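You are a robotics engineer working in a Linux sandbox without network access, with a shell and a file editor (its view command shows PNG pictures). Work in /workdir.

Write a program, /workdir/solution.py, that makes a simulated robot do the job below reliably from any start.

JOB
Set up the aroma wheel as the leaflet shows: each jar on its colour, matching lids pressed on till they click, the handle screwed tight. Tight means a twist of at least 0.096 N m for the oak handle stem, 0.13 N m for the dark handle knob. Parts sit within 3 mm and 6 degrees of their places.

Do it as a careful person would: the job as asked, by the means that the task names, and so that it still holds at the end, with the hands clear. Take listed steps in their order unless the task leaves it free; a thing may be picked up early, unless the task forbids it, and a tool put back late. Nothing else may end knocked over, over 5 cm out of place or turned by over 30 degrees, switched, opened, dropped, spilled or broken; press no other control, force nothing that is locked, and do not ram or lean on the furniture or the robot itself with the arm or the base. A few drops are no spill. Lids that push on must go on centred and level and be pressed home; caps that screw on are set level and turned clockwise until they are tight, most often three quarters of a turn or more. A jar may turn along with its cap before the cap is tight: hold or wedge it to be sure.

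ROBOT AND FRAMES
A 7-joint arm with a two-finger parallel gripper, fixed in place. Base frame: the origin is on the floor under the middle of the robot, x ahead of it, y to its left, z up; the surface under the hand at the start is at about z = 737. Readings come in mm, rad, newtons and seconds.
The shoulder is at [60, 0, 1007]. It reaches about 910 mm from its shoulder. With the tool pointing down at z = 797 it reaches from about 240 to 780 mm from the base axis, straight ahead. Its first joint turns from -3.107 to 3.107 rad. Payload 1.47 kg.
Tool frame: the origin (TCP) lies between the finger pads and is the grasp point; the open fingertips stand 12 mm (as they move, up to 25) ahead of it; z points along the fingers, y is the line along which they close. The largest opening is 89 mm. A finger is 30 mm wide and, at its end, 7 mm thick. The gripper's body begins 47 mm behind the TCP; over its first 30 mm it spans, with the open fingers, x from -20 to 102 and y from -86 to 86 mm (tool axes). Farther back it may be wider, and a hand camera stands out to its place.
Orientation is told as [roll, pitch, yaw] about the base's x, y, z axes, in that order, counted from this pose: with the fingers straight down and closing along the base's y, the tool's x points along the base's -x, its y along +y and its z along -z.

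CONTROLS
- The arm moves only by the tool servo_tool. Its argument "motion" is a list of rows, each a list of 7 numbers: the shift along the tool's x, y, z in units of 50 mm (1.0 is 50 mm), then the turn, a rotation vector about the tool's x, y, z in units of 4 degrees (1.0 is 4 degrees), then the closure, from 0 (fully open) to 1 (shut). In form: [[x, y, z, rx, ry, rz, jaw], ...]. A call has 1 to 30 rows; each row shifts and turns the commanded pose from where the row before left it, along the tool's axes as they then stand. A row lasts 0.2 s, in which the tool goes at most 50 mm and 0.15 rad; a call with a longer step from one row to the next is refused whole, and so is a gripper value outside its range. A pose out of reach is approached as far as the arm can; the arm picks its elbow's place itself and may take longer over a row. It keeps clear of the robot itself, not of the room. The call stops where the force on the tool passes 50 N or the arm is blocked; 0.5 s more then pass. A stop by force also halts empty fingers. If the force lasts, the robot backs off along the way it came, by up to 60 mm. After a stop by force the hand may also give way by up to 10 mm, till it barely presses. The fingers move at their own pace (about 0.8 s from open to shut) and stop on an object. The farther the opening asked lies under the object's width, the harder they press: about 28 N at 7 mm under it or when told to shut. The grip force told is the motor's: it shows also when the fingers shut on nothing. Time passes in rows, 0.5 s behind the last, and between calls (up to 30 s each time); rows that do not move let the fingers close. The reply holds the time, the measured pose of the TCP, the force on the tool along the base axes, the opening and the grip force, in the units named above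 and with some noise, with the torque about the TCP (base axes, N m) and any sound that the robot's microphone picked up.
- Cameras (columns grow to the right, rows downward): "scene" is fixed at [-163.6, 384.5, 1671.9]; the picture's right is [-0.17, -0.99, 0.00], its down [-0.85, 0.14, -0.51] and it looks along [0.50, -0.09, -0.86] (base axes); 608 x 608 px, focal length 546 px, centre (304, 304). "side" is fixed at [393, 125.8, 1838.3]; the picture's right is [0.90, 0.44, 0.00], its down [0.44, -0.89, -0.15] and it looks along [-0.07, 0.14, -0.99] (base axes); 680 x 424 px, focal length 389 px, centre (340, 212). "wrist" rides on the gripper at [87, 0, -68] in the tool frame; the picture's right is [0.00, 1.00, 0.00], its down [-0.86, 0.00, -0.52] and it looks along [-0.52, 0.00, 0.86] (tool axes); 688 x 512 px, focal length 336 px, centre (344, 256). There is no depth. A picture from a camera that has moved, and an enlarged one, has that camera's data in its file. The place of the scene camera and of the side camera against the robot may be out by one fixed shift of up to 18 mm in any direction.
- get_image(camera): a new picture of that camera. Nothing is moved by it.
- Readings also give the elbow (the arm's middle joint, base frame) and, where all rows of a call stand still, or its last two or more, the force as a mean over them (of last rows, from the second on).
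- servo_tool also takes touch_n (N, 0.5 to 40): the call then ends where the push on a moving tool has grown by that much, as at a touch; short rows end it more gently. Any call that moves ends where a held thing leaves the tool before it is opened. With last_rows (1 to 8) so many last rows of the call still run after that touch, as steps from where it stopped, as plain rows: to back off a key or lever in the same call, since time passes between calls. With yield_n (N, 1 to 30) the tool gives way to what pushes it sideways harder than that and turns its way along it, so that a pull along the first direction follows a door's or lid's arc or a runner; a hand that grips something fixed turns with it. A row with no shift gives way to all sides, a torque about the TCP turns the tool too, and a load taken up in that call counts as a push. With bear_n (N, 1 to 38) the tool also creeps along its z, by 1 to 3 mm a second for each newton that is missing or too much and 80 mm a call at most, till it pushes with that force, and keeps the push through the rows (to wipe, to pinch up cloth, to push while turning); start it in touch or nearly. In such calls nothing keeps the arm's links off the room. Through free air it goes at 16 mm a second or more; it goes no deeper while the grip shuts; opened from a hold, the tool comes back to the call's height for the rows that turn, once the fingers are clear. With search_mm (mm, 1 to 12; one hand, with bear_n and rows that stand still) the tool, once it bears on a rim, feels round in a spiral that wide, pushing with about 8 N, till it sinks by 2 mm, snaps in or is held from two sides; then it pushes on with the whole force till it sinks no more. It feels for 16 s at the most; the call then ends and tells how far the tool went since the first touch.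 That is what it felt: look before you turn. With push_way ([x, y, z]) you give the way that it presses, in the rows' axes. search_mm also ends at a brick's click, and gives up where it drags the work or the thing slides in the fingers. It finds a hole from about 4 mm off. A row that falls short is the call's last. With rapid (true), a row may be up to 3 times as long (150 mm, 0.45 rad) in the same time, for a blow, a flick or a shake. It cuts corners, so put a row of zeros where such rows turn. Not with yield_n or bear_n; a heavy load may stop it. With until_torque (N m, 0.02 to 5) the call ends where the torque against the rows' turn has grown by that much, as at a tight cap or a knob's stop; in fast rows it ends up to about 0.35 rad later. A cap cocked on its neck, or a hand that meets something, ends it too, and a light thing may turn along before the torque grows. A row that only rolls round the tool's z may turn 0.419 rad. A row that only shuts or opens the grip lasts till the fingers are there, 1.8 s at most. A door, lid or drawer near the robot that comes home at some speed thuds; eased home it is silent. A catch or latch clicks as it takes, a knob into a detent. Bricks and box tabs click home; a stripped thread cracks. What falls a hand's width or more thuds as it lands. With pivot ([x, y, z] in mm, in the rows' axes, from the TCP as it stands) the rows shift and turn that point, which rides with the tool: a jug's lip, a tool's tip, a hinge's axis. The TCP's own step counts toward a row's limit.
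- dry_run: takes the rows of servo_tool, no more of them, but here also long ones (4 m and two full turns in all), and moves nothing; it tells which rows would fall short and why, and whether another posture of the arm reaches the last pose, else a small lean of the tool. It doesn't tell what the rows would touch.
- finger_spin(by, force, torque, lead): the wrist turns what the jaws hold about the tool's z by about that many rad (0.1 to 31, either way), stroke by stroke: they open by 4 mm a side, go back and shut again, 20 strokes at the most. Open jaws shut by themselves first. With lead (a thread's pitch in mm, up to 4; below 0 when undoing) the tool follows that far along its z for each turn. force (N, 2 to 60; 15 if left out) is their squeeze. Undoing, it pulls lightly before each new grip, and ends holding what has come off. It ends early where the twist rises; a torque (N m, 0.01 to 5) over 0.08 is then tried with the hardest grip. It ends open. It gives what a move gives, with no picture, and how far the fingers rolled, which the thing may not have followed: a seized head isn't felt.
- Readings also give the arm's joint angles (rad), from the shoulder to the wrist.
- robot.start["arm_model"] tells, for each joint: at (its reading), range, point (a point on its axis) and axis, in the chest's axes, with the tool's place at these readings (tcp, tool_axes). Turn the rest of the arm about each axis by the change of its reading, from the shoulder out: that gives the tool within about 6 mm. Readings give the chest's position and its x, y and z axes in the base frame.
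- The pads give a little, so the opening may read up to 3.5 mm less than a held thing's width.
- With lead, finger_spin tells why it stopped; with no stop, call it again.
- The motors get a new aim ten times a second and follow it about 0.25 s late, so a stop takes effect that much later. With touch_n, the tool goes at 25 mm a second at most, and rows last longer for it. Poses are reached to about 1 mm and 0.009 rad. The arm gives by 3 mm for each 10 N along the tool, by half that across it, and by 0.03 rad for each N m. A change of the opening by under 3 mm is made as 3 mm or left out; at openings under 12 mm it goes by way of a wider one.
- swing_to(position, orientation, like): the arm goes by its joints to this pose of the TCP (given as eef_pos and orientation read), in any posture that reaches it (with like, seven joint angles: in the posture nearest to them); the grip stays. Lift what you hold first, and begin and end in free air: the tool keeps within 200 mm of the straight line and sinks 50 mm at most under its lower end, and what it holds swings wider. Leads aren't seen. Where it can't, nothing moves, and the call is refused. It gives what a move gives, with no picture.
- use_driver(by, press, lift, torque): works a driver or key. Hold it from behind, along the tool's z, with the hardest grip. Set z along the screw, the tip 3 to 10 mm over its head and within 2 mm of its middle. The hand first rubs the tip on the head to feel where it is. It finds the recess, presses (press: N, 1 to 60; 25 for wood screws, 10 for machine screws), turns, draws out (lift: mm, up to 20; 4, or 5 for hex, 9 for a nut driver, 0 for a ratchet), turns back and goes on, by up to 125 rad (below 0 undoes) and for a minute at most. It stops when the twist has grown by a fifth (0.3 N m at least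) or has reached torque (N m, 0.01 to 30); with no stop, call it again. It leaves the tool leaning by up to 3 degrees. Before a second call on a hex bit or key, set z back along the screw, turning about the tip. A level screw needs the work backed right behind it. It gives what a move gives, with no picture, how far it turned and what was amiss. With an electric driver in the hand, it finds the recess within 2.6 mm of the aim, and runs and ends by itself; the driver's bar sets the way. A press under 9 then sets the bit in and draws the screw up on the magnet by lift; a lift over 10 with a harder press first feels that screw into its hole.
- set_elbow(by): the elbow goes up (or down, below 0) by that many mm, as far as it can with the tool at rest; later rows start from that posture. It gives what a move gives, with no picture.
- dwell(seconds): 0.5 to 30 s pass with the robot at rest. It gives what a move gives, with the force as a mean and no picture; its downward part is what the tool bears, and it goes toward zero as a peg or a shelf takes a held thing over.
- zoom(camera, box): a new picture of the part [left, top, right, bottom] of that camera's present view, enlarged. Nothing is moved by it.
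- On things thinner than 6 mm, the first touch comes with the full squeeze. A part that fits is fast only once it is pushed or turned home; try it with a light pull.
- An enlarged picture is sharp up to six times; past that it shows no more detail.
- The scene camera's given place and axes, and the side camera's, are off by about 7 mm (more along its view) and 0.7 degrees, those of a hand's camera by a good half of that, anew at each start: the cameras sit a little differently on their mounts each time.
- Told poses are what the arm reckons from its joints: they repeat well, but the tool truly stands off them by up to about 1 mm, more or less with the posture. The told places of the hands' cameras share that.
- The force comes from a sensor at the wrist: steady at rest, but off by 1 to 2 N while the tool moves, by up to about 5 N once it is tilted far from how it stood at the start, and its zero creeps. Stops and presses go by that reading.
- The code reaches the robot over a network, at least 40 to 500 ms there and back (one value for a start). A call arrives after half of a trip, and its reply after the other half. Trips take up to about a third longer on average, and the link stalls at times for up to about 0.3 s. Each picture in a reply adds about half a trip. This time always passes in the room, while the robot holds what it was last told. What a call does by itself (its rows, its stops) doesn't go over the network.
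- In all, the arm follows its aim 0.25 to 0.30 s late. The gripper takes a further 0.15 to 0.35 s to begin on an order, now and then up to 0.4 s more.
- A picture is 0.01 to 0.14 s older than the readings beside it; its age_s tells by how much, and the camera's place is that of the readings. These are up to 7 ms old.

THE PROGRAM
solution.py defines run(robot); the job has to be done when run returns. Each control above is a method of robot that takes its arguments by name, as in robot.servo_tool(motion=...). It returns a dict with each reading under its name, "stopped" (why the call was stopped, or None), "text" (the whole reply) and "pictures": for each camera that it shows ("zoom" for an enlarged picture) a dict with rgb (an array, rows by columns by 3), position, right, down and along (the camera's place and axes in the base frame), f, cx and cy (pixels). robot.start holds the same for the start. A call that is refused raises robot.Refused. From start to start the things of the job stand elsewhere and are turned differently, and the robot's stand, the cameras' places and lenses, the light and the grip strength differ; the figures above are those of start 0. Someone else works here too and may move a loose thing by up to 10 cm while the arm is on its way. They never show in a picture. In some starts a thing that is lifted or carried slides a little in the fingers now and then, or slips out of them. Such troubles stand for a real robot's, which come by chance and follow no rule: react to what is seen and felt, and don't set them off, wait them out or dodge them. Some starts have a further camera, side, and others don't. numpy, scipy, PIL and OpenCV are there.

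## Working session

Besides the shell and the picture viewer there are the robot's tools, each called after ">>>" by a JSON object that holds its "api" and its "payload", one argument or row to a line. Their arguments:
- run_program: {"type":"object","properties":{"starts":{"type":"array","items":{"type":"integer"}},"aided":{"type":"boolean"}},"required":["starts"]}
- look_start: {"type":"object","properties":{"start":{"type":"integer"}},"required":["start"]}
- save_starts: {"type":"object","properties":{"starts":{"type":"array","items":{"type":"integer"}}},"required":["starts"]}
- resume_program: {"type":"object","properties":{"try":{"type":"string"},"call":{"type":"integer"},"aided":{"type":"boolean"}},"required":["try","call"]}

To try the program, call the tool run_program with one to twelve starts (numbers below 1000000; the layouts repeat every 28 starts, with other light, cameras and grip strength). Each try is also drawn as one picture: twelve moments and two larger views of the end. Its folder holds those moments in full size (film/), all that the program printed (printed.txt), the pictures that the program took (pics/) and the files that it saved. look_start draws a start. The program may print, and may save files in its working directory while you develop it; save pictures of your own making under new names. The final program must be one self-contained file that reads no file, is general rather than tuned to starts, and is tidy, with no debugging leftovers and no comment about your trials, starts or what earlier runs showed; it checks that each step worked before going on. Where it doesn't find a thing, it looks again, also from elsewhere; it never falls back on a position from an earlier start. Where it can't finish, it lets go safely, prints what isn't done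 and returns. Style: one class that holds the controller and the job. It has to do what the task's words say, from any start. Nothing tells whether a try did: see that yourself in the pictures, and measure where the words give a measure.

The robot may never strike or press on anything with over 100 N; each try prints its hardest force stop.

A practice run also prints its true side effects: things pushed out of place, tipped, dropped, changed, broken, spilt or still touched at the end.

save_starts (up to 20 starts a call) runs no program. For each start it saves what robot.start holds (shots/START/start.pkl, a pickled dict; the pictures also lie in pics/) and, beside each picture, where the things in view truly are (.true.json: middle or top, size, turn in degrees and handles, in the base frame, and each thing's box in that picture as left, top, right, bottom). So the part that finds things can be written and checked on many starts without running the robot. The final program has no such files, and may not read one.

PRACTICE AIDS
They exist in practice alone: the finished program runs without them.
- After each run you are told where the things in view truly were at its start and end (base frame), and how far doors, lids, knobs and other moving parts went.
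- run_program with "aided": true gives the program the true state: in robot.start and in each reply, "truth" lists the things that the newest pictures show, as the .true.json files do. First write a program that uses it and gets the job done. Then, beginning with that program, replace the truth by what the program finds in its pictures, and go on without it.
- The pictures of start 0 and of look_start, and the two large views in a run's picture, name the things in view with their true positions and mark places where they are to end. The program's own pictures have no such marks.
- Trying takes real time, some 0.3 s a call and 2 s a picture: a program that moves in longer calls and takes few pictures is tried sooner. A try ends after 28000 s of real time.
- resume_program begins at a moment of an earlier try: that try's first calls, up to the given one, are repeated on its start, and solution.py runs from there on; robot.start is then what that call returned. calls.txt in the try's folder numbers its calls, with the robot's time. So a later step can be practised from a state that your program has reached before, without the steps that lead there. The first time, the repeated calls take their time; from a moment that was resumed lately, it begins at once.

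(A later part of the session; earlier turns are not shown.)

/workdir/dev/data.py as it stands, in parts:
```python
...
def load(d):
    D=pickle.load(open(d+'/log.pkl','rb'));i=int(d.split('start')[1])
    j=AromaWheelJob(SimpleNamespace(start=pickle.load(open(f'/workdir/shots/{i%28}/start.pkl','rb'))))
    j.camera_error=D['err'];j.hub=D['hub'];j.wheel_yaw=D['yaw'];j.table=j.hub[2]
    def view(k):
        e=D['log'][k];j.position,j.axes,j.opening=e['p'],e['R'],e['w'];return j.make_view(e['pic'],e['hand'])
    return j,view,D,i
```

View /tmp/m2.png

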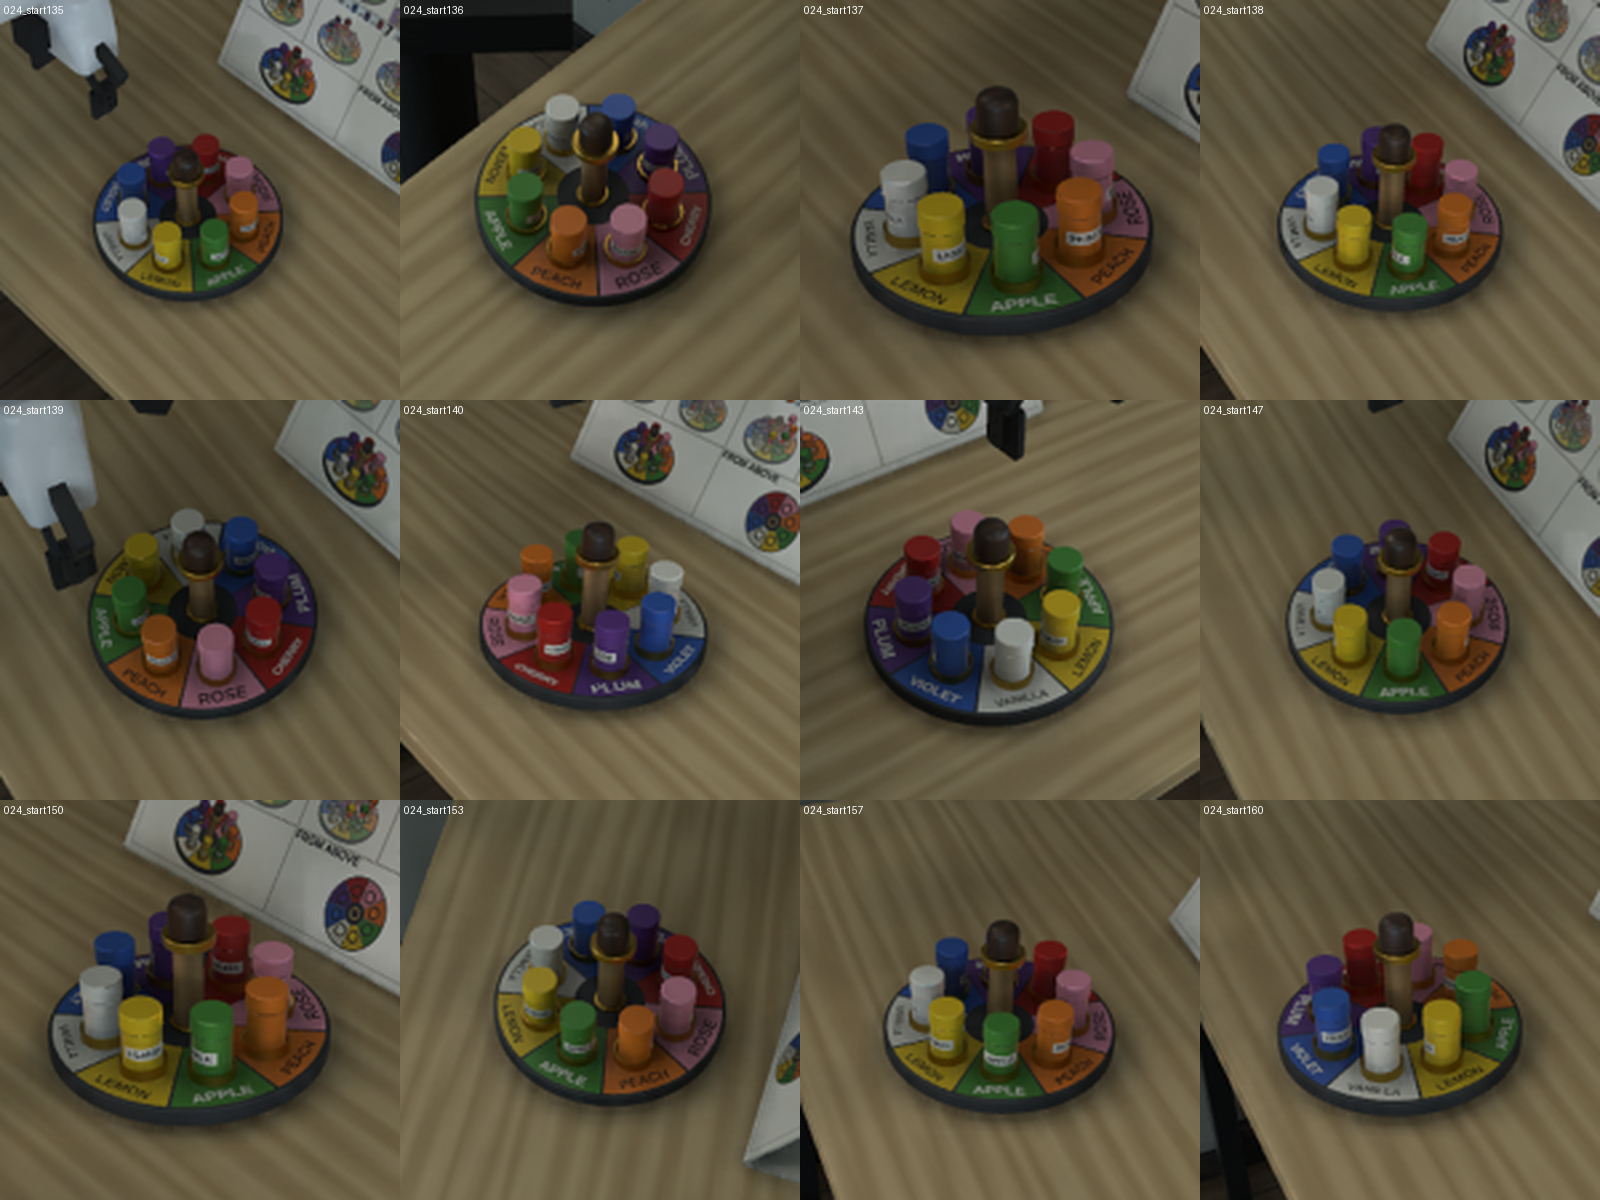

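View /tmp/m.png

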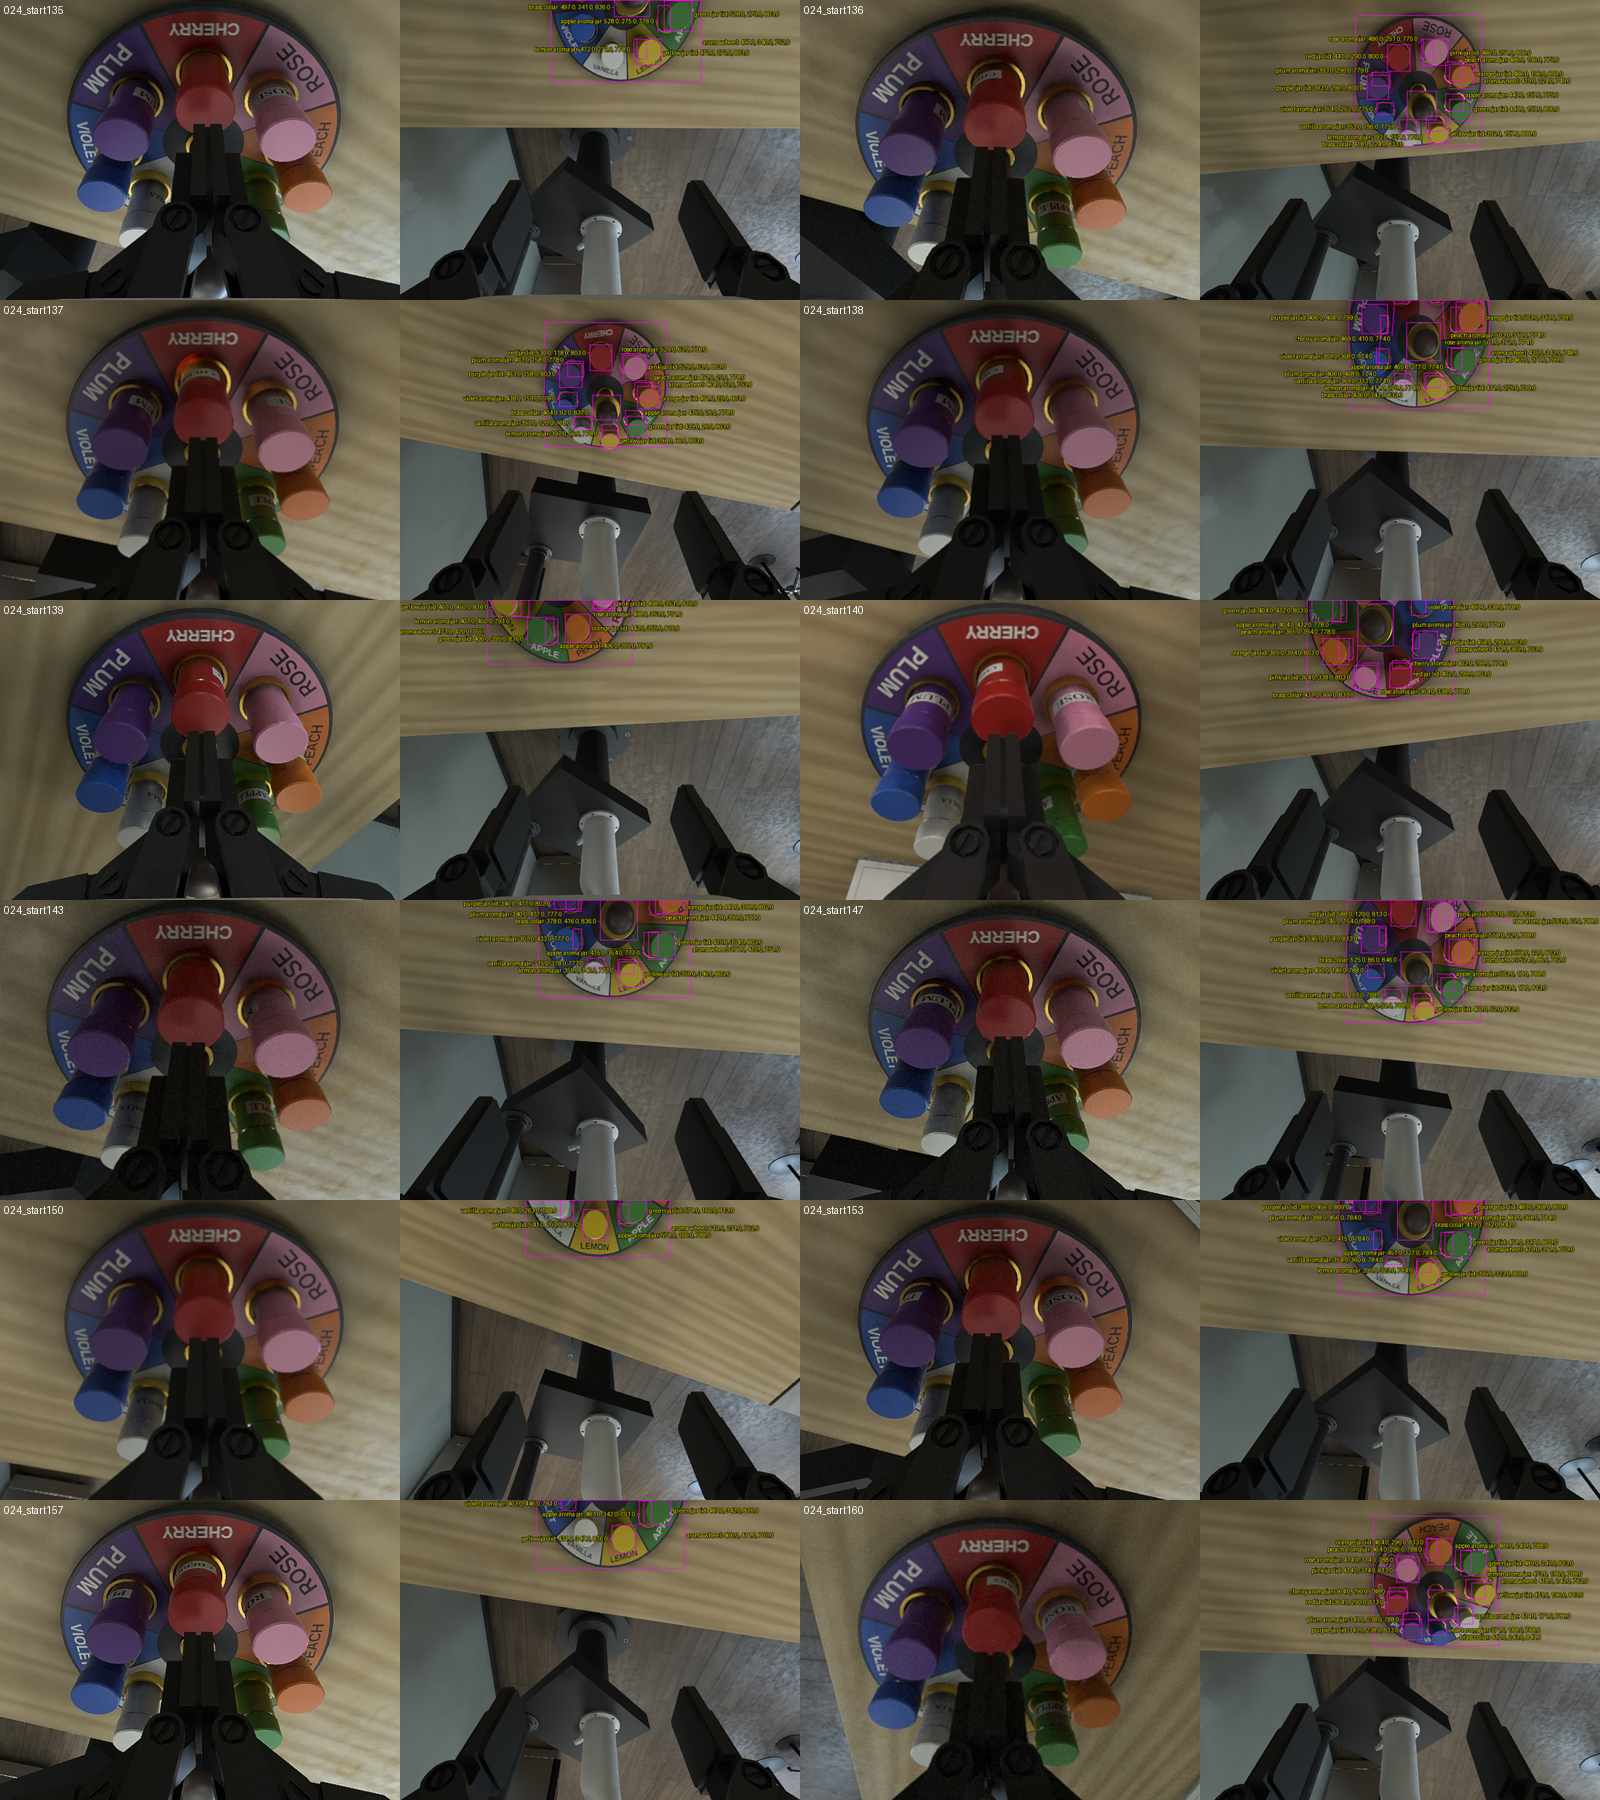

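```bash
cd /workdir && grep -n -B3 -A2 finger_spin runs/024_start143/calls.txt | cut -d: -f2 | cut -d- -f2; cp solution.py final_024.py; sed -n 1,60p dev/dbg.py
```

```text
108 226.2 s servo_tool
109 227.3 s servo_tool
110 230.3 s servo_tool
111 277.0 s finger_spin
112 306.1 s finger_spin
113 334.7 s finger_spin
114 363.2 s finger_spin
115 392.1 s finger_spin
116 452.8 s finger_spin
117 517.7 s finger_spin
118 553.7 s finger_spin
119 555.5 s servo_tool
120 559.0 s servo_tool

171 640.0 s servo_tool
172 641.1 s servo_tool
173 643.7 s servo_tool
174 696.2 s finger_spin
175 750.3 s finger_spin
176 810.8 s finger_spin
177 812.4 s servo_tool
178 815.4 s servo_tool


import pickle, time, traceback, sys
class Spy:
    def __init__(s, robot):
        s._r = robot; s.start = robot.start; s.Refused = robot.Refused; s.n = 0; s.truth = None; s.f = open('trace.txt', 'w')
    def __getattr__(s, name):
        fn = getattr(s._r, name)
        def call(**kw):
            o = fn(**kw); s.n += 1; assert s.n < 2000, 'too long'; s.truth = o.get('truth')
            st = [f.name for f in traceback.extract_stack()[:-1] if f.name not in ('follow', 'run', 'w', '<module>', '_run_code', '_run_module_as_main', 'main', '<listcomp>')][-3:]
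            skip = ('mean force', 'clock', 'eef_pos', 'orientation', 'contact_force', 'torque', 'width', 'finger_force', 'joint', 'elbow', 'chest', 'taken')
            extra = ' | '.join(l for l in o['text'].split('\n') if not l.startswith(skip) and 'f, cx and cy' not in l)
            extra = extra.split('; the commanded pose now')[0].replace('the force on the tool changed by as much as was asked', 'touch') + ''.join(' | ' + x for x in extra.split('; the commanded pose now')[-1].split(' | ')[1:] if 'commanded pose now' in extra)
            a = {k: (len(v) if k == 'motion' else v) for k, v in kw.items() if k not in ('camera', 'box', 'position', 'orientation', 'like')}
            vals = [o[k] for k in ('clock', 'eef_pos', 'contact_force', 'torque', 'width', 'finger_force') if k in o]
            if 'joint angles' in o: vals.append([round(o['joint angles'][k], 1) for k in (0, 2, 4, 5, 6)])
            print(s.n, '>'.join(st), name if name != 'servo_tool' else '', ' '.join(f'{k[:5]}={v}' for k, v in a.items()), *[str(v).replace(' ', '') for v in vals], extra, file=s.f, flush=True)
            return o
        return call

def run(robot):
    np.set_printoptions(suppress=True, precision=2, linewidth=200)
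    spy = Spy(robot); j = AromaWheelJob(spy); t = time.time(); log = []
    def say(*a): print('  #', *a, file=spy.f, flush=True)
    import builtins
    def pr(*a, **k):
        if not k: say('PRINT', *a); a = (spy.n, j.held.part.name if j.held else '') + tuple(str(x).replace('Trying again: ', '').replace('; the commanded pose is now the measured one', '')[:160] for x in a)
        if k or a[-1] != 'dropped': builtins.print(*a, **k)
    globals()['print'] = pr
    mv = j.make_view; j.say = say
    def make_view(p, h):
        v = mv(p, h); q = dict(p); q.pop('rgb')
        log.append(pickle.dumps(dict(pic=q, hand=h, n=spy.n, truth=spy.truth, state={k: x for k, x in vars(j).items() if k not in ('robot', 'reply') and not callable(x)})))
        return v
    j.make_view = make_view
    def hook(name, after):
        if not hasattr(j, name): return
        fn = getattr(j, name)
        def w(*a, **k):
            r = fn(*a, **k); after(r, *a); return r
        setattr(j, name, w)
    hook('find_again', lambda r, p, *a: say('find', p.name, r, '%.2f %.2f' % (p.score, p.agree), p.foot, p.axis if p.axis[2] < .9 else '', getattr(j, 'hollow', '') if p.kind == 'lid' and r else '', np.array(j.cover)))
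    def rank(p):
        rs = sorted(j.ranking, key=lambda r: -r[0]); out = []
        for r in rs:
            if all(r[2] @ o[2] < .9 or r[3] != o[3] for o in out): out.append(r)
        return ' '.join('%.2f/%.2f%s%s' % r for r in out[:3])
    hook('settle', lambda r, p, *a: say('settle', p.name, p.foot, p.axis, '|', rank(p), j.hollow if p.kind == 'lid' else ''))
    hook('find_on_wheel', lambda r, p, *a: say('onwheel', p.name, r, '%.2f %.2f' % (p.score, p.agree), p.foot, p.axis))
    hook('track_wheel', lambda r, *a: say('wheel', r, j.hub, '%.1f' % np.degrees(j.wheel_yaw), j.wheel_quality))
    hook('calibrate', lambda r, *a: say('calib', r, j.hub, '%.1f' % np.degrees(j.wheel_yaw), j.camera_error[:3], j.camera_error[3:] * 1000))
    try:
        j.run()
    except Exception:
        say(traceback.format_exc()); print(traceback.format_exc().split('\n')[-2][:200])
    pickle.dump(log, open('log.pkl', 'wb')); print('real s', round(time.time() - t))
```

```bash
cd /workdir && cat > solution.py <<'E'
def run(robot):
    def show(o):
        print(' | '.join(l for l in o['text'].split('\n') if not l.startswith(('chest','elbow')))[:900])
    show(robot.start)
    for _ in range(8):
        o = robot.finger_spin(by=13.0, force=20, lead=1.25, torque=0.144)
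        show(o)
        if 'torque asked for' in (o.get('stopped') or ''): break
    robot.get_image(camera='wrist')
E
```

```text
(no output)
```

>>> {"api": "resume_program", "payload": {
  "try": "024_start143",
  "call": 110,
  "aided": false
}}

```text
start 143: the program ran to its end; ended at 332 s after 3 calls; force stops 0; side effects: none; picture: runs/025_start143/film.png
truly, at the start (base frame, mm): aroma wheel middle [377.0, 415.0, 751.0], turned -36.0 degrees; lemon aroma jar middle [206.0, 478.0, 758.0], turned 59.0 degrees; apple aroma jar middle [171.0, 569.0, 758.0], turned -91.0 degrees; peach aroma jar middle [43.0, 425.0, 758.0], turned 176.0 degrees; rose aroma jar middle [269.0, 281.0, 758.0], turned -66.0 degrees; cherry aroma jar middle [168.0, 355.0, 758.0], turned -22.0 degrees; plum aroma jar middle [265.0, 559.0, 758.0], turned -119.0 degrees; violet aroma jar middle [198.0, 671.0, 758.0], turned 80.0 degrees; vanilla aroma jar middle [60.0, 635.0, 758.0], turned 28.0 degrees; brass collar middle [527.0, 308.0, 737.0], turned -81.0 degrees; yellow jar lid middle [641.0, 151.0, 741.0], turned -60.0 degrees; green jar lid middle [770.0, 245.0, 741.0], turned 32.0 degrees; orange jar lid middle [467.0, 238.0, 741.0], turned 14.0 degrees; pink jar lid middle [631.0, 358.0, 741.0], turned -108.0 degrees; red jar lid middle [488.0, 124.0, 741.0], turned 115.0 degrees; purple jar lid middle [414.0, 193.0, 741.0], turned 18.0 degrees
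truly, at the end (base frame, mm): aroma wheel middle [377.0, 415.0, 751.0], turned -36.0 degrees; lemon aroma jar middle [206.0, 478.0, 758.0], turned 59.0 degrees; apple aroma jar middle [171.0, 569.0, 758.0], turned -91.0 degrees; peach aroma jar middle [43.0, 425.0, 758.0], turned 176.0 degrees; rose aroma jar middle [269.0, 281.0, 758.0], turned -66.0 degrees; cherry aroma jar middle [168.0, 355.0, 758.0], turned -22.0 degrees; plum aroma jar middle [265.0, 559.0, 758.0], turned -119.0 degrees; violet aroma jar middle [198.0, 671.0, 758.0], turned 80.0 degrees; vanilla aroma jar middle [60.0, 635.0, 758.0], turned 28.0 degrees; brass collar middle [527.0, 308.0, 737.0], turned -81.0 degrees; yellow jar lid middle [641.0, 151.0, 741.0], turned -60.0 degrees; green jar lid middle [770.0, 245.0, 741.0], turned 32.0 degrees; orange jar lid middle [467.0, 238.0, 741.0], turned 14.0 degrees; pink jar lid middle [631.0, 358.0, 741.0], turned -108.0 degrees; red jar lid middle [488.0, 124.0, 741.0], turned 115.0 degrees; purple jar lid middle [414.0, 193.0, 741.0], turned 18.0 degrees
clock: 230.3 | eef_pos: [377.0, 415.9, 828.4] | orientation: [-0.003, 0.003, -2.224] | contact_force: [-0.2, -0.4, 0.7] | torque: [0.0, -0.08, -0.01] | width: 24.5 | finger_force: 24.9 | joint angles: [0.949, 0.353, -0.031, 2.011, 0.021, 0.777, -0.014] | joints allow a turn about the tool's z of: [3.665, -3.665] | stopped in row 10: the force on the tool changed by as much as was asked; the commanded pose now lies on the row's line, as far along as the tool got
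clock: 281.4 | eef_pos: [377.4, 416.2, 825.0] | orientation: [-0.005, 0.01, -2.66] | contact_force: [-0.2, -0.4, 0.1] | mean force: [-0.12, -0.6, 0.13] | torque: [0.06, -0.04, 0.0] | width: 37.2 | finger_force: 0.0 | joint angles: [1.005, 0.356, -0.091, 2.019, 0.047, 0.757, 0.405] | fingers rolled: 13.003 | strokes: 6
clock: 331.7 | eef_pos: [377.2, 415.7, 821.7] | orientation: [-0.009, -0.007, 1.991] | contact_force: [-0.2, -0.4, 0.3] | mean force: [-0.26, -0.39, 0.33] | torque: [0.05, -0.05, -0.01] | width: 36.4 | finger_force: 0.1 | joint angles: [1.295, 0.387, -0.398, 2.019, 0.216, 0.761, 1.918] | fingers rolled: 11.502 | strokes: 6 | stopped: the twist at the wrist rose to the torque asked for
```

```bash
cd /workdir && cat > solution.py <<'E'
def run(robot):
    def show(o):
        print(' | '.join(l for l in o['text'].split('\n') if not l.startswith(('chest','elbow')))[:900])
    show(robot.start)
    for _ in range(8):
        o = robot.finger_spin(by=13.0, force=20, lead=1.25, torque=0.096*1.5)
        show(o)
        if 'torque asked for' in (o.get('stopped') or ''): break
    robot.get_image(camera='wrist')
E
```

```text
(no output)
```

>>> {"api": "resume_program", "payload": {
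  "try": "024_start143",
  "call": 111,
  "aided": false
}}

```text
start 143: the program ran to its end; ended at 554 s after 8 calls; force stops 0; side effects: none; picture: runs/026_start143/film.png
truly, at the start (base frame, mm): aroma wheel middle [377.0, 415.0, 751.0], turned -36.0 degrees; lemon aroma jar middle [206.0, 478.0, 758.0], turned 59.0 degrees; apple aroma jar middle [171.0, 569.0, 758.0], turned -91.0 degrees; peach aroma jar middle [43.0, 425.0, 758.0], turned 176.0 degrees; rose aroma jar middle [269.0, 281.0, 758.0], turned -66.0 degrees; cherry aroma jar middle [168.0, 355.0, 758.0], turned -22.0 degrees; plum aroma jar middle [265.0, 559.0, 758.0], turned -119.0 degrees; violet aroma jar middle [198.0, 671.0, 758.0], turned 80.0 degrees; vanilla aroma jar middle [60.0, 635.0, 758.0], turned 28.0 degrees; brass collar middle [527.0, 308.0, 737.0], turned -81.0 degrees; yellow jar lid middle [641.0, 151.0, 741.0], turned -60.0 degrees; green jar lid middle [770.0, 245.0, 741.0], turned 32.0 degrees; orange jar lid middle [467.0, 238.0, 741.0], turned 14.0 degrees; pink jar lid middle [631.0, 358.0, 741.0], turned -108.0 degrees; red jar lid middle [488.0, 124.0, 741.0], turned 115.0 degrees; purple jar lid middle [414.0, 193.0, 741.0], turned 18.0 degrees
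truly, at the end (base frame, mm): aroma wheel middle [377.0, 415.0, 751.0], turned -36.0 degrees; lemon aroma jar middle [206.0, 478.0, 758.0], turned 59.0 degrees; apple aroma jar middle [171.0, 569.0, 758.0], turned -91.0 degrees; peach aroma jar middle [43.0, 425.0, 758.0], turned 176.0 degrees; rose aroma jar middle [269.0, 281.0, 758.0], turned -66.0 degrees; cherry aroma jar middle [168.0, 355.0, 758.0], turned -22.0 degrees; plum aroma jar middle [265.0, 559.0, 758.0], turned -119.0 degrees; violet aroma jar middle [198.0, 671.0, 758.0], turned 80.0 degrees; vanilla aroma jar middle [60.0, 635.0, 758.0], turned 28.0 degrees; brass collar middle [527.0, 308.0, 737.0], turned -81.0 degrees; yellow jar lid middle [641.0, 151.0, 741.0], turned -60.0 degrees; green jar lid middle [770.0, 245.0, 741.0], turned 32.0 degrees; orange jar lid middle [467.0, 238.0, 741.0], turned 14.0 degrees; pink jar lid middle [631.0, 358.0, 741.0], turned -108.0 degrees; red jar lid middle [488.0, 124.0, 741.0], turned 115.0 degrees; purple jar lid middle [414.0, 193.0, 741.0], turned 18.0 degrees
nt angles: [1.946, 1.878, -1.955, 1.906, 1.761, 2.016, 3.082] | fingers rolled: 3.473 | strokes: 8 | stopped: the arm has no room for the strokes
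clock: 306.1 | eef_pos: [377.4, 415.5, 827.3] | orientation: [0.002, -0.007, 0.206] | contact_force: [0.0, -0.3, 0.4] | torque: [0.05, -0.02, -0.02] | width: 24.5 | finger_force: 27.9 | joint angles: [1.946, 1.878, -1.955, 1.906, 1.761, 2.016, 3.082] | fingers rolled: 0.035 | strokes: 5 | stopped: the arm has no room for the strokes
clock: 334.7 | eef_pos: [377.4, 415.5, 827.3] | orientation: [0.002, -0.007, 0.206] | contact_force: [0.0, -0.3, 0.5] | torque: [0.04, -0.01, -0.01] | width: 24.5 | finger_force: 27.7 | joint angles: [1.946, 1.878, -1.955, 1.906, 1.761, 2.016, 3.082] | fingers rolled: 0.035 | strokes: 5 | stopped: the arm has no room for the strokes
clock: 363.2 | eef_pos: [377.4, 415.5, 827.3] | orientation: [0.002, -0.007, 0.206] | contact_force: [0.1, -0.4, 0.2] | torque: [0.05, 0.01, -0.01] | width: 24.5 | finger_force: 28.0 | joint angles: [1.946, 1.878, -1.955, 1.906, 1.761, 2.016, 3.082] | fingers rolled: 0.035 | strokes: 5 | stopped: the arm has no room for the strokes
clock: 392.1 | eef_pos: [377.4, 415.5, 827.3] | orientation: [0.002, -0.007, 0.206] | contact_force: [0.0, -0.3, 0.2] | torque: [0.05, -0.01, -0.01] | width: 24.5 | finger_force: 28.4 | joint angles: [1.948, 1.876, -1.955, 1.906, 1.759, 2.016, 3.082] | fingers rolled: 0.035 | strokes: 5 | stopped: the arm has no room for the strokes
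clock: 452.8 | eef_pos: [377.1, 415.3, 828.8] | orientation: [0.0, 0.009, 3.072] | contact_force: [0.1, -0.4, 0.3] | mean force: [0.1, -0.51, 0.08] | torque: [0.07, 0.0, -0.01] | width: 36.4 | finger_force: 0.0 | joint angles: [1.855, 2.053, -2.115, 1.916, 1.923, 2.19, 0.262] | fingers rolled: 3.264 | strokes: 7
clock: 517.7 | eef_pos: [376.6, 416.3, 825.6] | orientation: [0.002, 0.011, 2.639] | contact_force: [0.0, -0.2, 0.3] | mean force: [0.02, -0.16, 0.27] | torque: [0.04, 0.0, -0.01] | width: 37.6 | finger_force: 0.0 | joint angles: [1.269, 0.382, -0.367, 2.005, 0.176, 0.784, 1.304] | fingers rolled: 13.003 | strokes: 7
clock: 553.7 | eef_pos: [377.1, 416.3, 824.3] | orientation: [0.007, 0.016, -2.904] | contact_force: [0.1, -0.2, 0.1] | mean force: [0.12, -0.23, 0.13] | torque: [0.02, 0.0, -0.01] | width: 37.6 | finger_force: 0.1 | joint angles: [1.075, 0.361, -0.159, 2.016, 0.059, 0.761, 0.648] | fingers rolled: 5.114 | strokes: 5 | stopped: the twist at the wrist rose to the torque asked for
```

>>> {"api": "resume_program", "payload": {
  "try": "024_start143",
  "call": 118,
  "aided": false
}}

```text
start 143: the program ran to its end; ended at 566 s after 2 calls; force stops 0; side effects: none; picture: runs/027_start143/film.png
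truly, at the start (base frame, mm): aroma wheel middle [377.0, 415.0, 751.0], turned -36.0 degrees; lemon aroma jar middle [206.0, 478.0, 758.0], turned 59.0 degrees; apple aroma jar middle [171.0, 569.0, 758.0], turned -91.0 degrees; peach aroma jar middle [43.0, 425.0, 758.0], turned 176.0 degrees; rose aroma jar middle [269.0, 281.0, 758.0], turned -66.0 degrees; cherry aroma jar middle [168.0, 355.0, 758.0], turned -22.0 degrees; plum aroma jar middle [265.0, 559.0, 758.0], turned -119.0 degrees; violet aroma jar middle [198.0, 671.0, 758.0], turned 80.0 degrees; vanilla aroma jar middle [60.0, 635.0, 758.0], turned 28.0 degrees; brass collar middle [527.0, 308.0, 737.0], turned -81.0 degrees; yellow jar lid middle [641.0, 151.0, 741.0], turned -60.0 degrees; green jar lid middle [770.0, 245.0, 741.0], turned 32.0 degrees; orange jar lid middle [467.0, 238.0, 741.0], turned 14.0 degrees; pink jar lid middle [631.0, 358.0, 741.0], turned -108.0 degrees; red jar lid middle [488.0, 124.0, 741.0], turned 115.0 degrees; purple jar lid middle [414.0, 193.0, 741.0], turned 18.0 degrees
truly, at the end (base frame, mm): aroma wheel middle [377.0, 415.0, 751.0], turned -36.0 degrees; lemon aroma jar middle [206.0, 478.0, 758.0], turned 59.0 degrees; apple aroma jar middle [171.0, 569.0, 758.0], turned -91.0 degrees; peach aroma jar middle [43.0, 425.0, 758.0], turned 176.0 degrees; rose aroma jar middle [269.0, 281.0, 758.0], turned -66.0 degrees; cherry aroma jar middle [168.0, 355.0, 758.0], turned -22.0 degrees; plum aroma jar middle [265.0, 559.0, 758.0], turned -119.0 degrees; violet aroma jar middle [198.0, 671.0, 758.0], turned 80.0 degrees; vanilla aroma jar middle [60.0, 635.0, 758.0], turned 28.0 degrees; brass collar middle [527.0, 308.0, 737.0], turned -81.0 degrees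; yellow jar lid middle [641.0, 151.0, 741.0], turned -60.0 degrees; green jar lid middle [770.0, 245.0, 741.0], turned 32.0 degrees; orange jar lid middle [467.0, 238.0, 741.0], turned 14.0 degrees; pink jar lid middle [631.0, 358.0, 741.0], turned -108.0 degrees; red jar lid middle [488.0, 124.0, 741.0], turned 115.0 degrees; purple jar lid middle [414.0, 193.0, 741.0], turned 18.0 degrees
clock: 553.7 | eef_pos: [377.0, 416.1, 824.2] | orientation: [0.007, 0.015, -2.904] | contact_force: [0.1, -0.2, 0.1] | mean force: [0.12, -0.23, 0.13] | torque: [0.02, 0.0, -0.01] | width: 37.6 | finger_force: 0.0 | joint angles: [1.075, 0.361, -0.159, 2.016, 0.059, 0.761, 0.648] | fingers rolled: 5.114 | strokes: 5 | stopped: the twist at the wrist rose to the torque asked for
clock: 565.6 | eef_pos: [377.0, 416.1, 824.2] | orientation: [0.005, 0.016, -2.972] | contact_force: [0.1, -0.2, 0.4] | mean force: [0.17, -0.21, 0.22] | torque: [0.04, 0.01, -0.02] | width: 37.6 | finger_force: 0.0 | joint angles: [1.077, 0.361, -0.161, 2.016, 0.061, 0.761, 0.714] | fingers rolled: 0.017 | strokes: 2 | stopped: the twist at the wrist rose to the torque asked for
```

```bash
cd /workdir && cp final_024.py solution.py; grep -l "no room for the strokes" runs/*/trace.txt; echo; for r in runs/0{14,15,16,17,18,19,20,21,22,23,24}_start*; do echo -n "$(grep -c finger_spin $r/calls.txt) "; done; echo; for r in runs/02{0,1,2}_start*; do echo $r $(grep -B1 finger_spin $r/trace.txt | grep -v '^--' | grep -v '^  #' | sed -E 's/.*(\[[-0-9.]+,[-0-9.]+,[-0-9.]+,[-0-9.]+,[-0-9.]+\]).*strokes: ([0-9]+).*/\1s\2/; s/.* (\[[-0-9.]+,[-0-9.]+,[-0-9.]+,[-0-9.]+,[-0-9.]+\]) .*/|\1/'); done | cut -c1-260
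```

```text
5 5 0 50 5 5 2 0 2 2 2 2  0 2 2 5 5 5 5 5 5 5 5 5 5 2 2 0 5 5 1 2 5 5 5 5 5 2 5 5 2 2 2 5 5 5 5 5 5 5 5 5 5 5 5 5 5 5 5 5 5 5 5 5 5 5 5 5 5 5 5 5 5 5 5 5 5 5 5 5 5 5 5 5 5 5 5 5 5 5 5 5 5 11 5 5 5 5 5 
runs/020_start100 [0.6,0.1,-0.0,0.9,0.5]s6 [0.8,-0.2,0.1,0.9,2.0]s6 [0.5,0.2,-0.1,1.1,0.5]s6 [0.5,0.1,-0.0,1.0,0.9]s6 [0.4,0.2,-0.1,1.1,0.3]s7
runs/020_start101 [0.8,-0.0,0.0,0.9,0.4]s6 [0.9,-0.1,0.1,0.9,2.0]s6 [0.6,0.2,-0.1,1.0,0.5]s6 [0.6,0.2,-0.1,1.0,0.9]s6 [0.6,0.3,-0.1,1.0,0.3]s7
runs/020_start102 [0.7,0.2,-0.1,0.7,0.5]s6 [0.6,0.4,-0.1,0.7,0.2]s7 [0.5,0.4,-0.1,0.8,0.5]s6 [0.5,0.4,-0.1,0.8,1.0]s6 [0.5,0.5,-0.1,0.8,0.4]s7
runs/020_start103 [0.6,0.2,-0.1,0.8,0.5]s6 [0.5,0.3,-0.1,0.7,0.0]s7 [0.5,0.3,-0.1,0.9,0.5]s6 [0.5,0.3,-0.1,0.9,1.0]s6 [0.5,0.4,-0.1,0.9,0.2]s7
runs/020_start104 [0.4,0.2,-0.0,0.7,0.4]s6 [0.3,0.3,-0.0,0.7,0.1]s7 [0.4,0.2,0.0,0.8,0.4]s6 [0.3,0.3,0.0,0.8,0.9]s6 [0.3,0.3,0.0,0.8,-0.6]s7
runs/020_start105 [0.9,-0.1,0.1,0.9,0.4]s6 [1.3,-0.5,0.3,0.9,2.0]s6 [0.6,0.2,-0.1,1.0,0.5]s6 [0.6,0.2,-0.1,1.0,1.0]s6 [0.6,0.3,-0.1,1.0,0.5]s7
runs/020_start106 [1.0,-0.1,0.0,0.8,0.4]s6 [1.3,-0.4,0.2,0.8,2.0]s6 [0.7,0.2,-0.1,1.0,0.5]s6 [0.7,0.2,-0.1,1.0,1.0]s6 [0.6,0.3,-0.1,1.0,0.6]s7
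runs/020_start107 [0.7,-0.1,0.0,0.9,0.4]s6 [0.8,-0.2,0.1,0.9,2.0]s6 [0.5,0.2,-0.1,1.0,0.5]s6 [0.5,0.2,-0.0,1.0,0.9]s6 [0.5,0.2,-0.1,1.0,0.4]s7
runs/020_start108 [0.5,0.1,-0.0,0.7,0.5]s6 [0.3,0.2,-0.0,0.7,0.1]s7 [0.3,0.3,0.0,0.8,0.4]s6 [0.3,0.3,0.0,0.8,0.9]s6 [0.3,0.3,0.0,0.8,-0.5]s7
runs/020_start109 [0.1,0.1,-0.0,0.7,0.5]s6 [0.1,0.1,-0.0,0.6,-0.1]s7 [0.1,0.1,0.0,0.8,0.4]s6 [0.1,0.1,0.0,0.8,0.8]s6 [0.1,0.1,0.0,0.8,0.2]s7
runs/020_start110 [0.5,0.2,-0.1,0.8,0.5]s6 [0.4,0.3,-0.1,0.8,-0.0]s7 [0.4,0.3,-0.1,0.9,0.5]s6 [0.5,0.3,-0.1,0.8,0.9]s6 [0.5,0.3,-0.1,0.8,0.5]s7
runs/020_start111 [0.8,0.0,0.0,0.9,0.4]s6 [0.9,-0.1,0.1,0.9,1.9]s6 [0.6,0.2,-0.1,1.0,0.5]s6 [0.7,0.1,-0.1,1.0,0.9]s6 [0.5,0.4,-0.3,1.0,-0.5]s7
runs/021_start103 [0.6,0.2,-0.1,0.8,0.5]s6 [0.5,0.3,-0.1,0.7,0.1]s7 [0.5,0.3,-0.1,0.9,0.5]s6 [0.5,0.3,-0.1,0.8,1.0]s6 [0.5,0.4,-0.1,0.8,0.5]s7
runs/021_start112 [0.9,-0.1,0.0,0.8,0.4]s6 [1.2,-0.4,0.2,0.8,1.9]s6 [0.6,0.2,-0.1,0.9,0.5]s6 [0.6,0.2,-0.1,0.9,0.9]s6 [0.5,0.3,-0.1,0.9,0.4]s7
runs/021_start113 [0.6,0.3,-0.0,0.8,0.5]s6 [0.5,0.4,-0.1,0.7,0.1]s7 [0.5,0.4,-0.0,0.9,0.5]s6 [0.5,0.4,-0.1,0.9,0.9]s6 [0.5,0.5,-0.1,0.8,0.3]s7
runs/021_start114 [0.9,-0.2,0.1,0.8,0.4]s6 [1.2,-0.5,0.2,0.8,1.9]s6 [0.5,0.3,-0.1,0.9,0.5]s6 [0.5,0.2,-0.1,0.9,0.9]s6 [0.5,0.3,-0.1,0.9,0.5]s7
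runs/021_start115 [1.1,-0.1,0.1,0.8,0.4]s6 [1.3,-0.4,0.2,0.8,1.9]s6 [0.7,0.3,-0.1,0.9,0.5]s6 [0.7,0.3,-0.1,0.9,1.0]s6 [0.5,0.4,-0.2,0.9,0.1]s7
runs/021_start116 [0.4,0.2,-0.1,0.7,0.5]s6 [0.3,0.3,-0.1,0.7,0.0]s7 [0.4,0.2,-0.1,0.9,0.5]s6 [0.4,0.2,-0.0,0.9,0.9]s6 [0.4,0.2,-0.1,0.9,0.3]s7
runs/021_start117 [1.0,-0.0,0.0,0.9,0.4]s6 [1.1,-0.1,0.1,0.9,2.0]s6 [0.7,0.2,-0.1,1.0,0.5]s6 [0.8,0.2,-0.1,1.0,1.0]s6 [0.7,0.3,-0.2,1.0,0.3]s7
runs/021_start118 [0.9,-0.0,0.0,0.9,0.4]s6 [1.0,-0.2,0.1,0.9,2.0]s6 [1.0,-0.1,0.1,1.0,0.4]s6 [0.8,0.1,-0.0,0.9,0.8]s6 [0.7,0.2,-0.1,1.0,0.5]s7
runs/021_start119 [0.1,0.0,-0.0,0.7,0.4]s6 [0.1,0.1,-0.0,0.7,-0.0]s7 [0.1,0.1,-0.0,0.8,0.4]s6 [0.1,0.0,-0.0,0.8,0.9]s6 [0.1,0.1,-0.0,0.8,0.2]s7
runs/021_start120 [0.5,0.1,-0.0,0.7,0.5]s6 [0.4,0.3,-0.1,0.7,0.1]s7 [0.4,0.3,-0.1,0.9,0.5]s6 [0.4,0.3,-0.1,0.9,0.9]s6 [0.4,0.3,-0.1,0.9,0.3]s7
runs/021_start121 [0.7,-0.0,0.0,0.8,0.4]s6 [1.0,-0.4,0.2,0.8,2.0]s6 [0.5,0.1,-0.1,0.9,0.5]s6 [0.5,0.1,-0.1,0.9,0.9]s6 [0.5,0.2,-0.1,0.9,0.5]s7
runs/021_start122 [0.5,-0.1,0.0,0.9,0.4]s6 [0.6,-0.3,0.2,0.9,2.0]s6 [0.3,0.1,-0.1,1.0,0.5]s6 [0.4,-0.0,-0.0,1.0,0.9]s6 [0.3,0.1,-0.1,1.0,0.4]s7
runs/022_start112020 [0.4,0.2,-0.0,0.7,0.5]s6 [0.3,0.3,-0.1,0.7,0.1]s7 [0.4,0.2,0.0,0.8,0.4]s6 [0.3,0.3,0.0,0.8,0.9]s6 [0.3,0.3,0.0,0.8,-0.7]s7
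runs/022_start140014 [0.5,-0.2,0.1,0.8,0.4]s6 [0.9,-0.5,0.3,0.8,1.9]s6 [0.3,0.1,-0.0,0.8,0.5]s6 [0.3,0.1,-0.0,0.8,0.9]s6 [0.3,0.1,-0.0,0.8,0.5]s7
runs/022_start168021 [0.9,-0.1,0.1,0.8,0.4]s6 [1.2,-0.4,0.2,0.8,1.9]s6 [0.7,0.2,-0.1,1.0,0.5]s6 [0.7,0.2,-0.1,1.0,1.0]s6 [0.5,0.4,-0.2,1.0,0.2]s7
runs/022_start196022 [0.9,-0.1,0.0,0.8,0.4]s6 [1.0,-0.2,0.1,0.8,1.9]s6 [0.6,0.3,-0.1,1.0,0.5]s6 [0.7,0.2,-0.1,0.9,0.9]s6 [0.5,0.5,-0.2,0.9,-0.3]s7
runs/022_start280011 [0.4,0.3,-0.2,0.8,0.6]s6 [1.2,-0.5,0.3,0.8,1.9]s6 [0.6,0.2,-0.1,1.0,0.5]s6 [0.6,0.2,-0.1,1.0,0.9]s6 [0.5,0.2,-0.1,1.0,0.5]s7
runs/022_start28017 [0.8,-0.0,-0.0,0.9,0.4]s6 [0.9,-0.2,0.1,0.9,2.0]s6 [0.6,0.2,-0.1,1.0,0.5]s6 [0.7,0.2,-0.1,1.0,0.9]s6 [0.6,0.3,-0.1,1.0,0.4]s7
runs/022_start420015 [0.7,-0.2,0.1,0.7,0.4]s6 [1.1,-0.6,0.3,0.8,1.9]s6 [0.4,0.2,-0.0,0.9,0.5]s6 [0.4,0.2,-0.1,0.9,0.9]s6 [0.4,0.2,-0.1,0.9,0.6]s7
runs/022_start560012 [0.6,0.2,-0.1,0.7,0.5]s6 [0.4,0.3,-0.1,0.7,0.0]s7 [0.5,0.3,-0.1,0.9,0.5]s6 [0.5,0.3,-0.0,0.8,0.9]s6 [0.4,0.4,-0.1,0.8,0.2]s7
runs/022_start56018 [0.8,0.2,-0.1,0.7,0.4]s6 [0.6,0.4,-0.1,0.7,0.0]s7 [0.5,0.4,-0.1,0.8,0.5]s6 [0.5,0.4,-0.1,0.8,0.9]s6 [0.5,0.4,-0.1,0.8,0.4]s7
runs/022_start700016 [0.0,-0.1,0.1,0.8,0.4]s6 [0.3,-0.4,0.2,0.9,1.9]s6 [0.1,-0.2,0.1,1.0,0.4]s6 [0.1,-0.2,0.1,1.0,0.8]s6 [0.4,-0.5,0.2,1.0,2.1]s6
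runs/022_start840013 [0.5,0.3,-0.2,0.8,0.6]s6 [0.5,0.4,-0.2,0.8,0.1]s7 [0.5,0.3,-0.1,1.0,0.5]s6 [0.6,0.3,-0.1,1.0,0.9]s6 [0.5,0.3,-0.1,1.0,0.4]s7
runs/022_start84019 [0.5,0.3,-0.1,0.7,0.5]s6 [0.5,0.4,-0.1,0.7,0.1]s7 [0.5,0.3,-0.1,0.9,0.5]s6 [0.5,0.3,-0.0,0.9,0.9]s6 [0.5,0.4,-0.1,0.9,0.3]s7grep: runs/015_start21/calls.txt: No such file or directory
```

```bash
cd /workdir && ls runs/026_start143/film runs/024_start143/film; python3 - <<'E'
import pickle
s=pickle.load(open('/workdir/shots/0/start.pkl','rb'))
m=s['arm_model']
print(m if len(str(m))<2500 else str(m)[:2500])
E
grep -h finger_spin runs/022_start*/trace.txt | head -5 | cut -c1-400
```

```text
runs/024_start143/film:
00_0s.png
01_31s.png
02_102s.png
03_135s.png
04_170s.png
05_218s.png
06_392s.png
07_585s.png
08_811s.png
09_1005s.png
10_1376s.png
11_1541s.png

runs/026_start143/film:
00_227s.png
01_277s.png
02_306s.png
03_306s.png
04_335s.png
05_363s.png
06_392s.png
07_453s.png
08_518s.png
09_518s.png
10_554s.png
11_554s.png
{'at': [0.89832, -0.16389, -0.37402, 1.98636, -0.06161, 1.309, -2.59705], 'range': [[-3.05433, 3.05433], [-2.02458, 2.05949], [-3.05433, 3.05433], [-0.05236, 3.15905], [-3.05433, 3.05433], [-1.65806, 3.10669], [-3.05433, 3.05433]], 'point': [[60.0, 0.0, 0.0], [60.0, 0.0, 0.0], [30.2, -37.4, 289.1], [75.2, -11.6, 297.0], [377.7, 166.2, 282.9], [377.7, 166.2, 282.9], [442.7, 205.5, 185.9]], 'axis': [[0.0, 0.0, 1.0], [-0.7823, 0.6229, 0.0], [-0.1017, -0.1277, 0.9866], [-0.5038, 0.8618, 0.0596], [0.8259, 0.5007, -0.2594], [-0.5184, 0.8551, 0.0001], [-0.0005, -0.0002, -1.0]], 'slides': [False, False, False, False, False, False, False], 'tcp': [442.6, 205.5, 36.1], 'tool_axes': [[-1.0, -0.0005, 0.0005], [-0.0005, 1.0, -0.0002], [-0.0005, -0.0002, -1.0]]}
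80 fit>screw>spin finger_spin by=13.0 force=20 lead=1.25 torqu=0.14400000000000002 218.0 [419.5,243.2,825.6] [0.7,-0.4,-0.6] [0.05,0.1,-0.01] 37.5 0.0 [0.4,0.2,-0.0,0.7,0.5] fingers rolled: 13.003 | strokes: 6
81 fit>screw>spin finger_spin by=13.0 force=20 lead=1.25 torqu=0.14400000000000002 275.3 [418.9,243.0,824.1] [0.6,-0.3,-0.3] [0.04,0.09,-0.01] 36.3 0.2 [0.3,0.3,-0.1,0.7,0.1] fingers rolled: 11.746 | strokes: 7 | stopped: the twist at the wrist rose to the torque asked for
134 fit>screw>spin finger_spin by=13.0 force=20 lead=1.25 torqu=0.195 412.2 [418.6,242.6,874.6] [1.1,-0.3,-0.1] [0.02,0.16,-0.01] 48.0 0.1 [0.4,0.2,0.0,0.8,0.4] fingers rolled: 13.003 | strokes: 6
135 fit>screw>spin finger_spin by=13.0 force=20 lead=1.25 torqu=0.195 464.8 [418.8,242.4,871.9] [1.2,-0.2,0.0] [0.01,0.16,-0.01] 48.0 0.0 [0.3,0.3,0.0,0.8,0.9] fingers rolled: 13.003 | strokes: 6
136 fit>screw>spin finger_spin by=13.0 force=20 lead=1.25 torqu=0.195 526.0 [419.0,243.9,870.7] [1.2,0.1,0.1] [-0.03,0.16,-0.01] 47.7 0.1 [0.3,0.3,0.0,0.8,-0.7] fingers rolled: 12.008 | strokes: 7 | stopped: the twist at the wrist rose to the torque asked for
```

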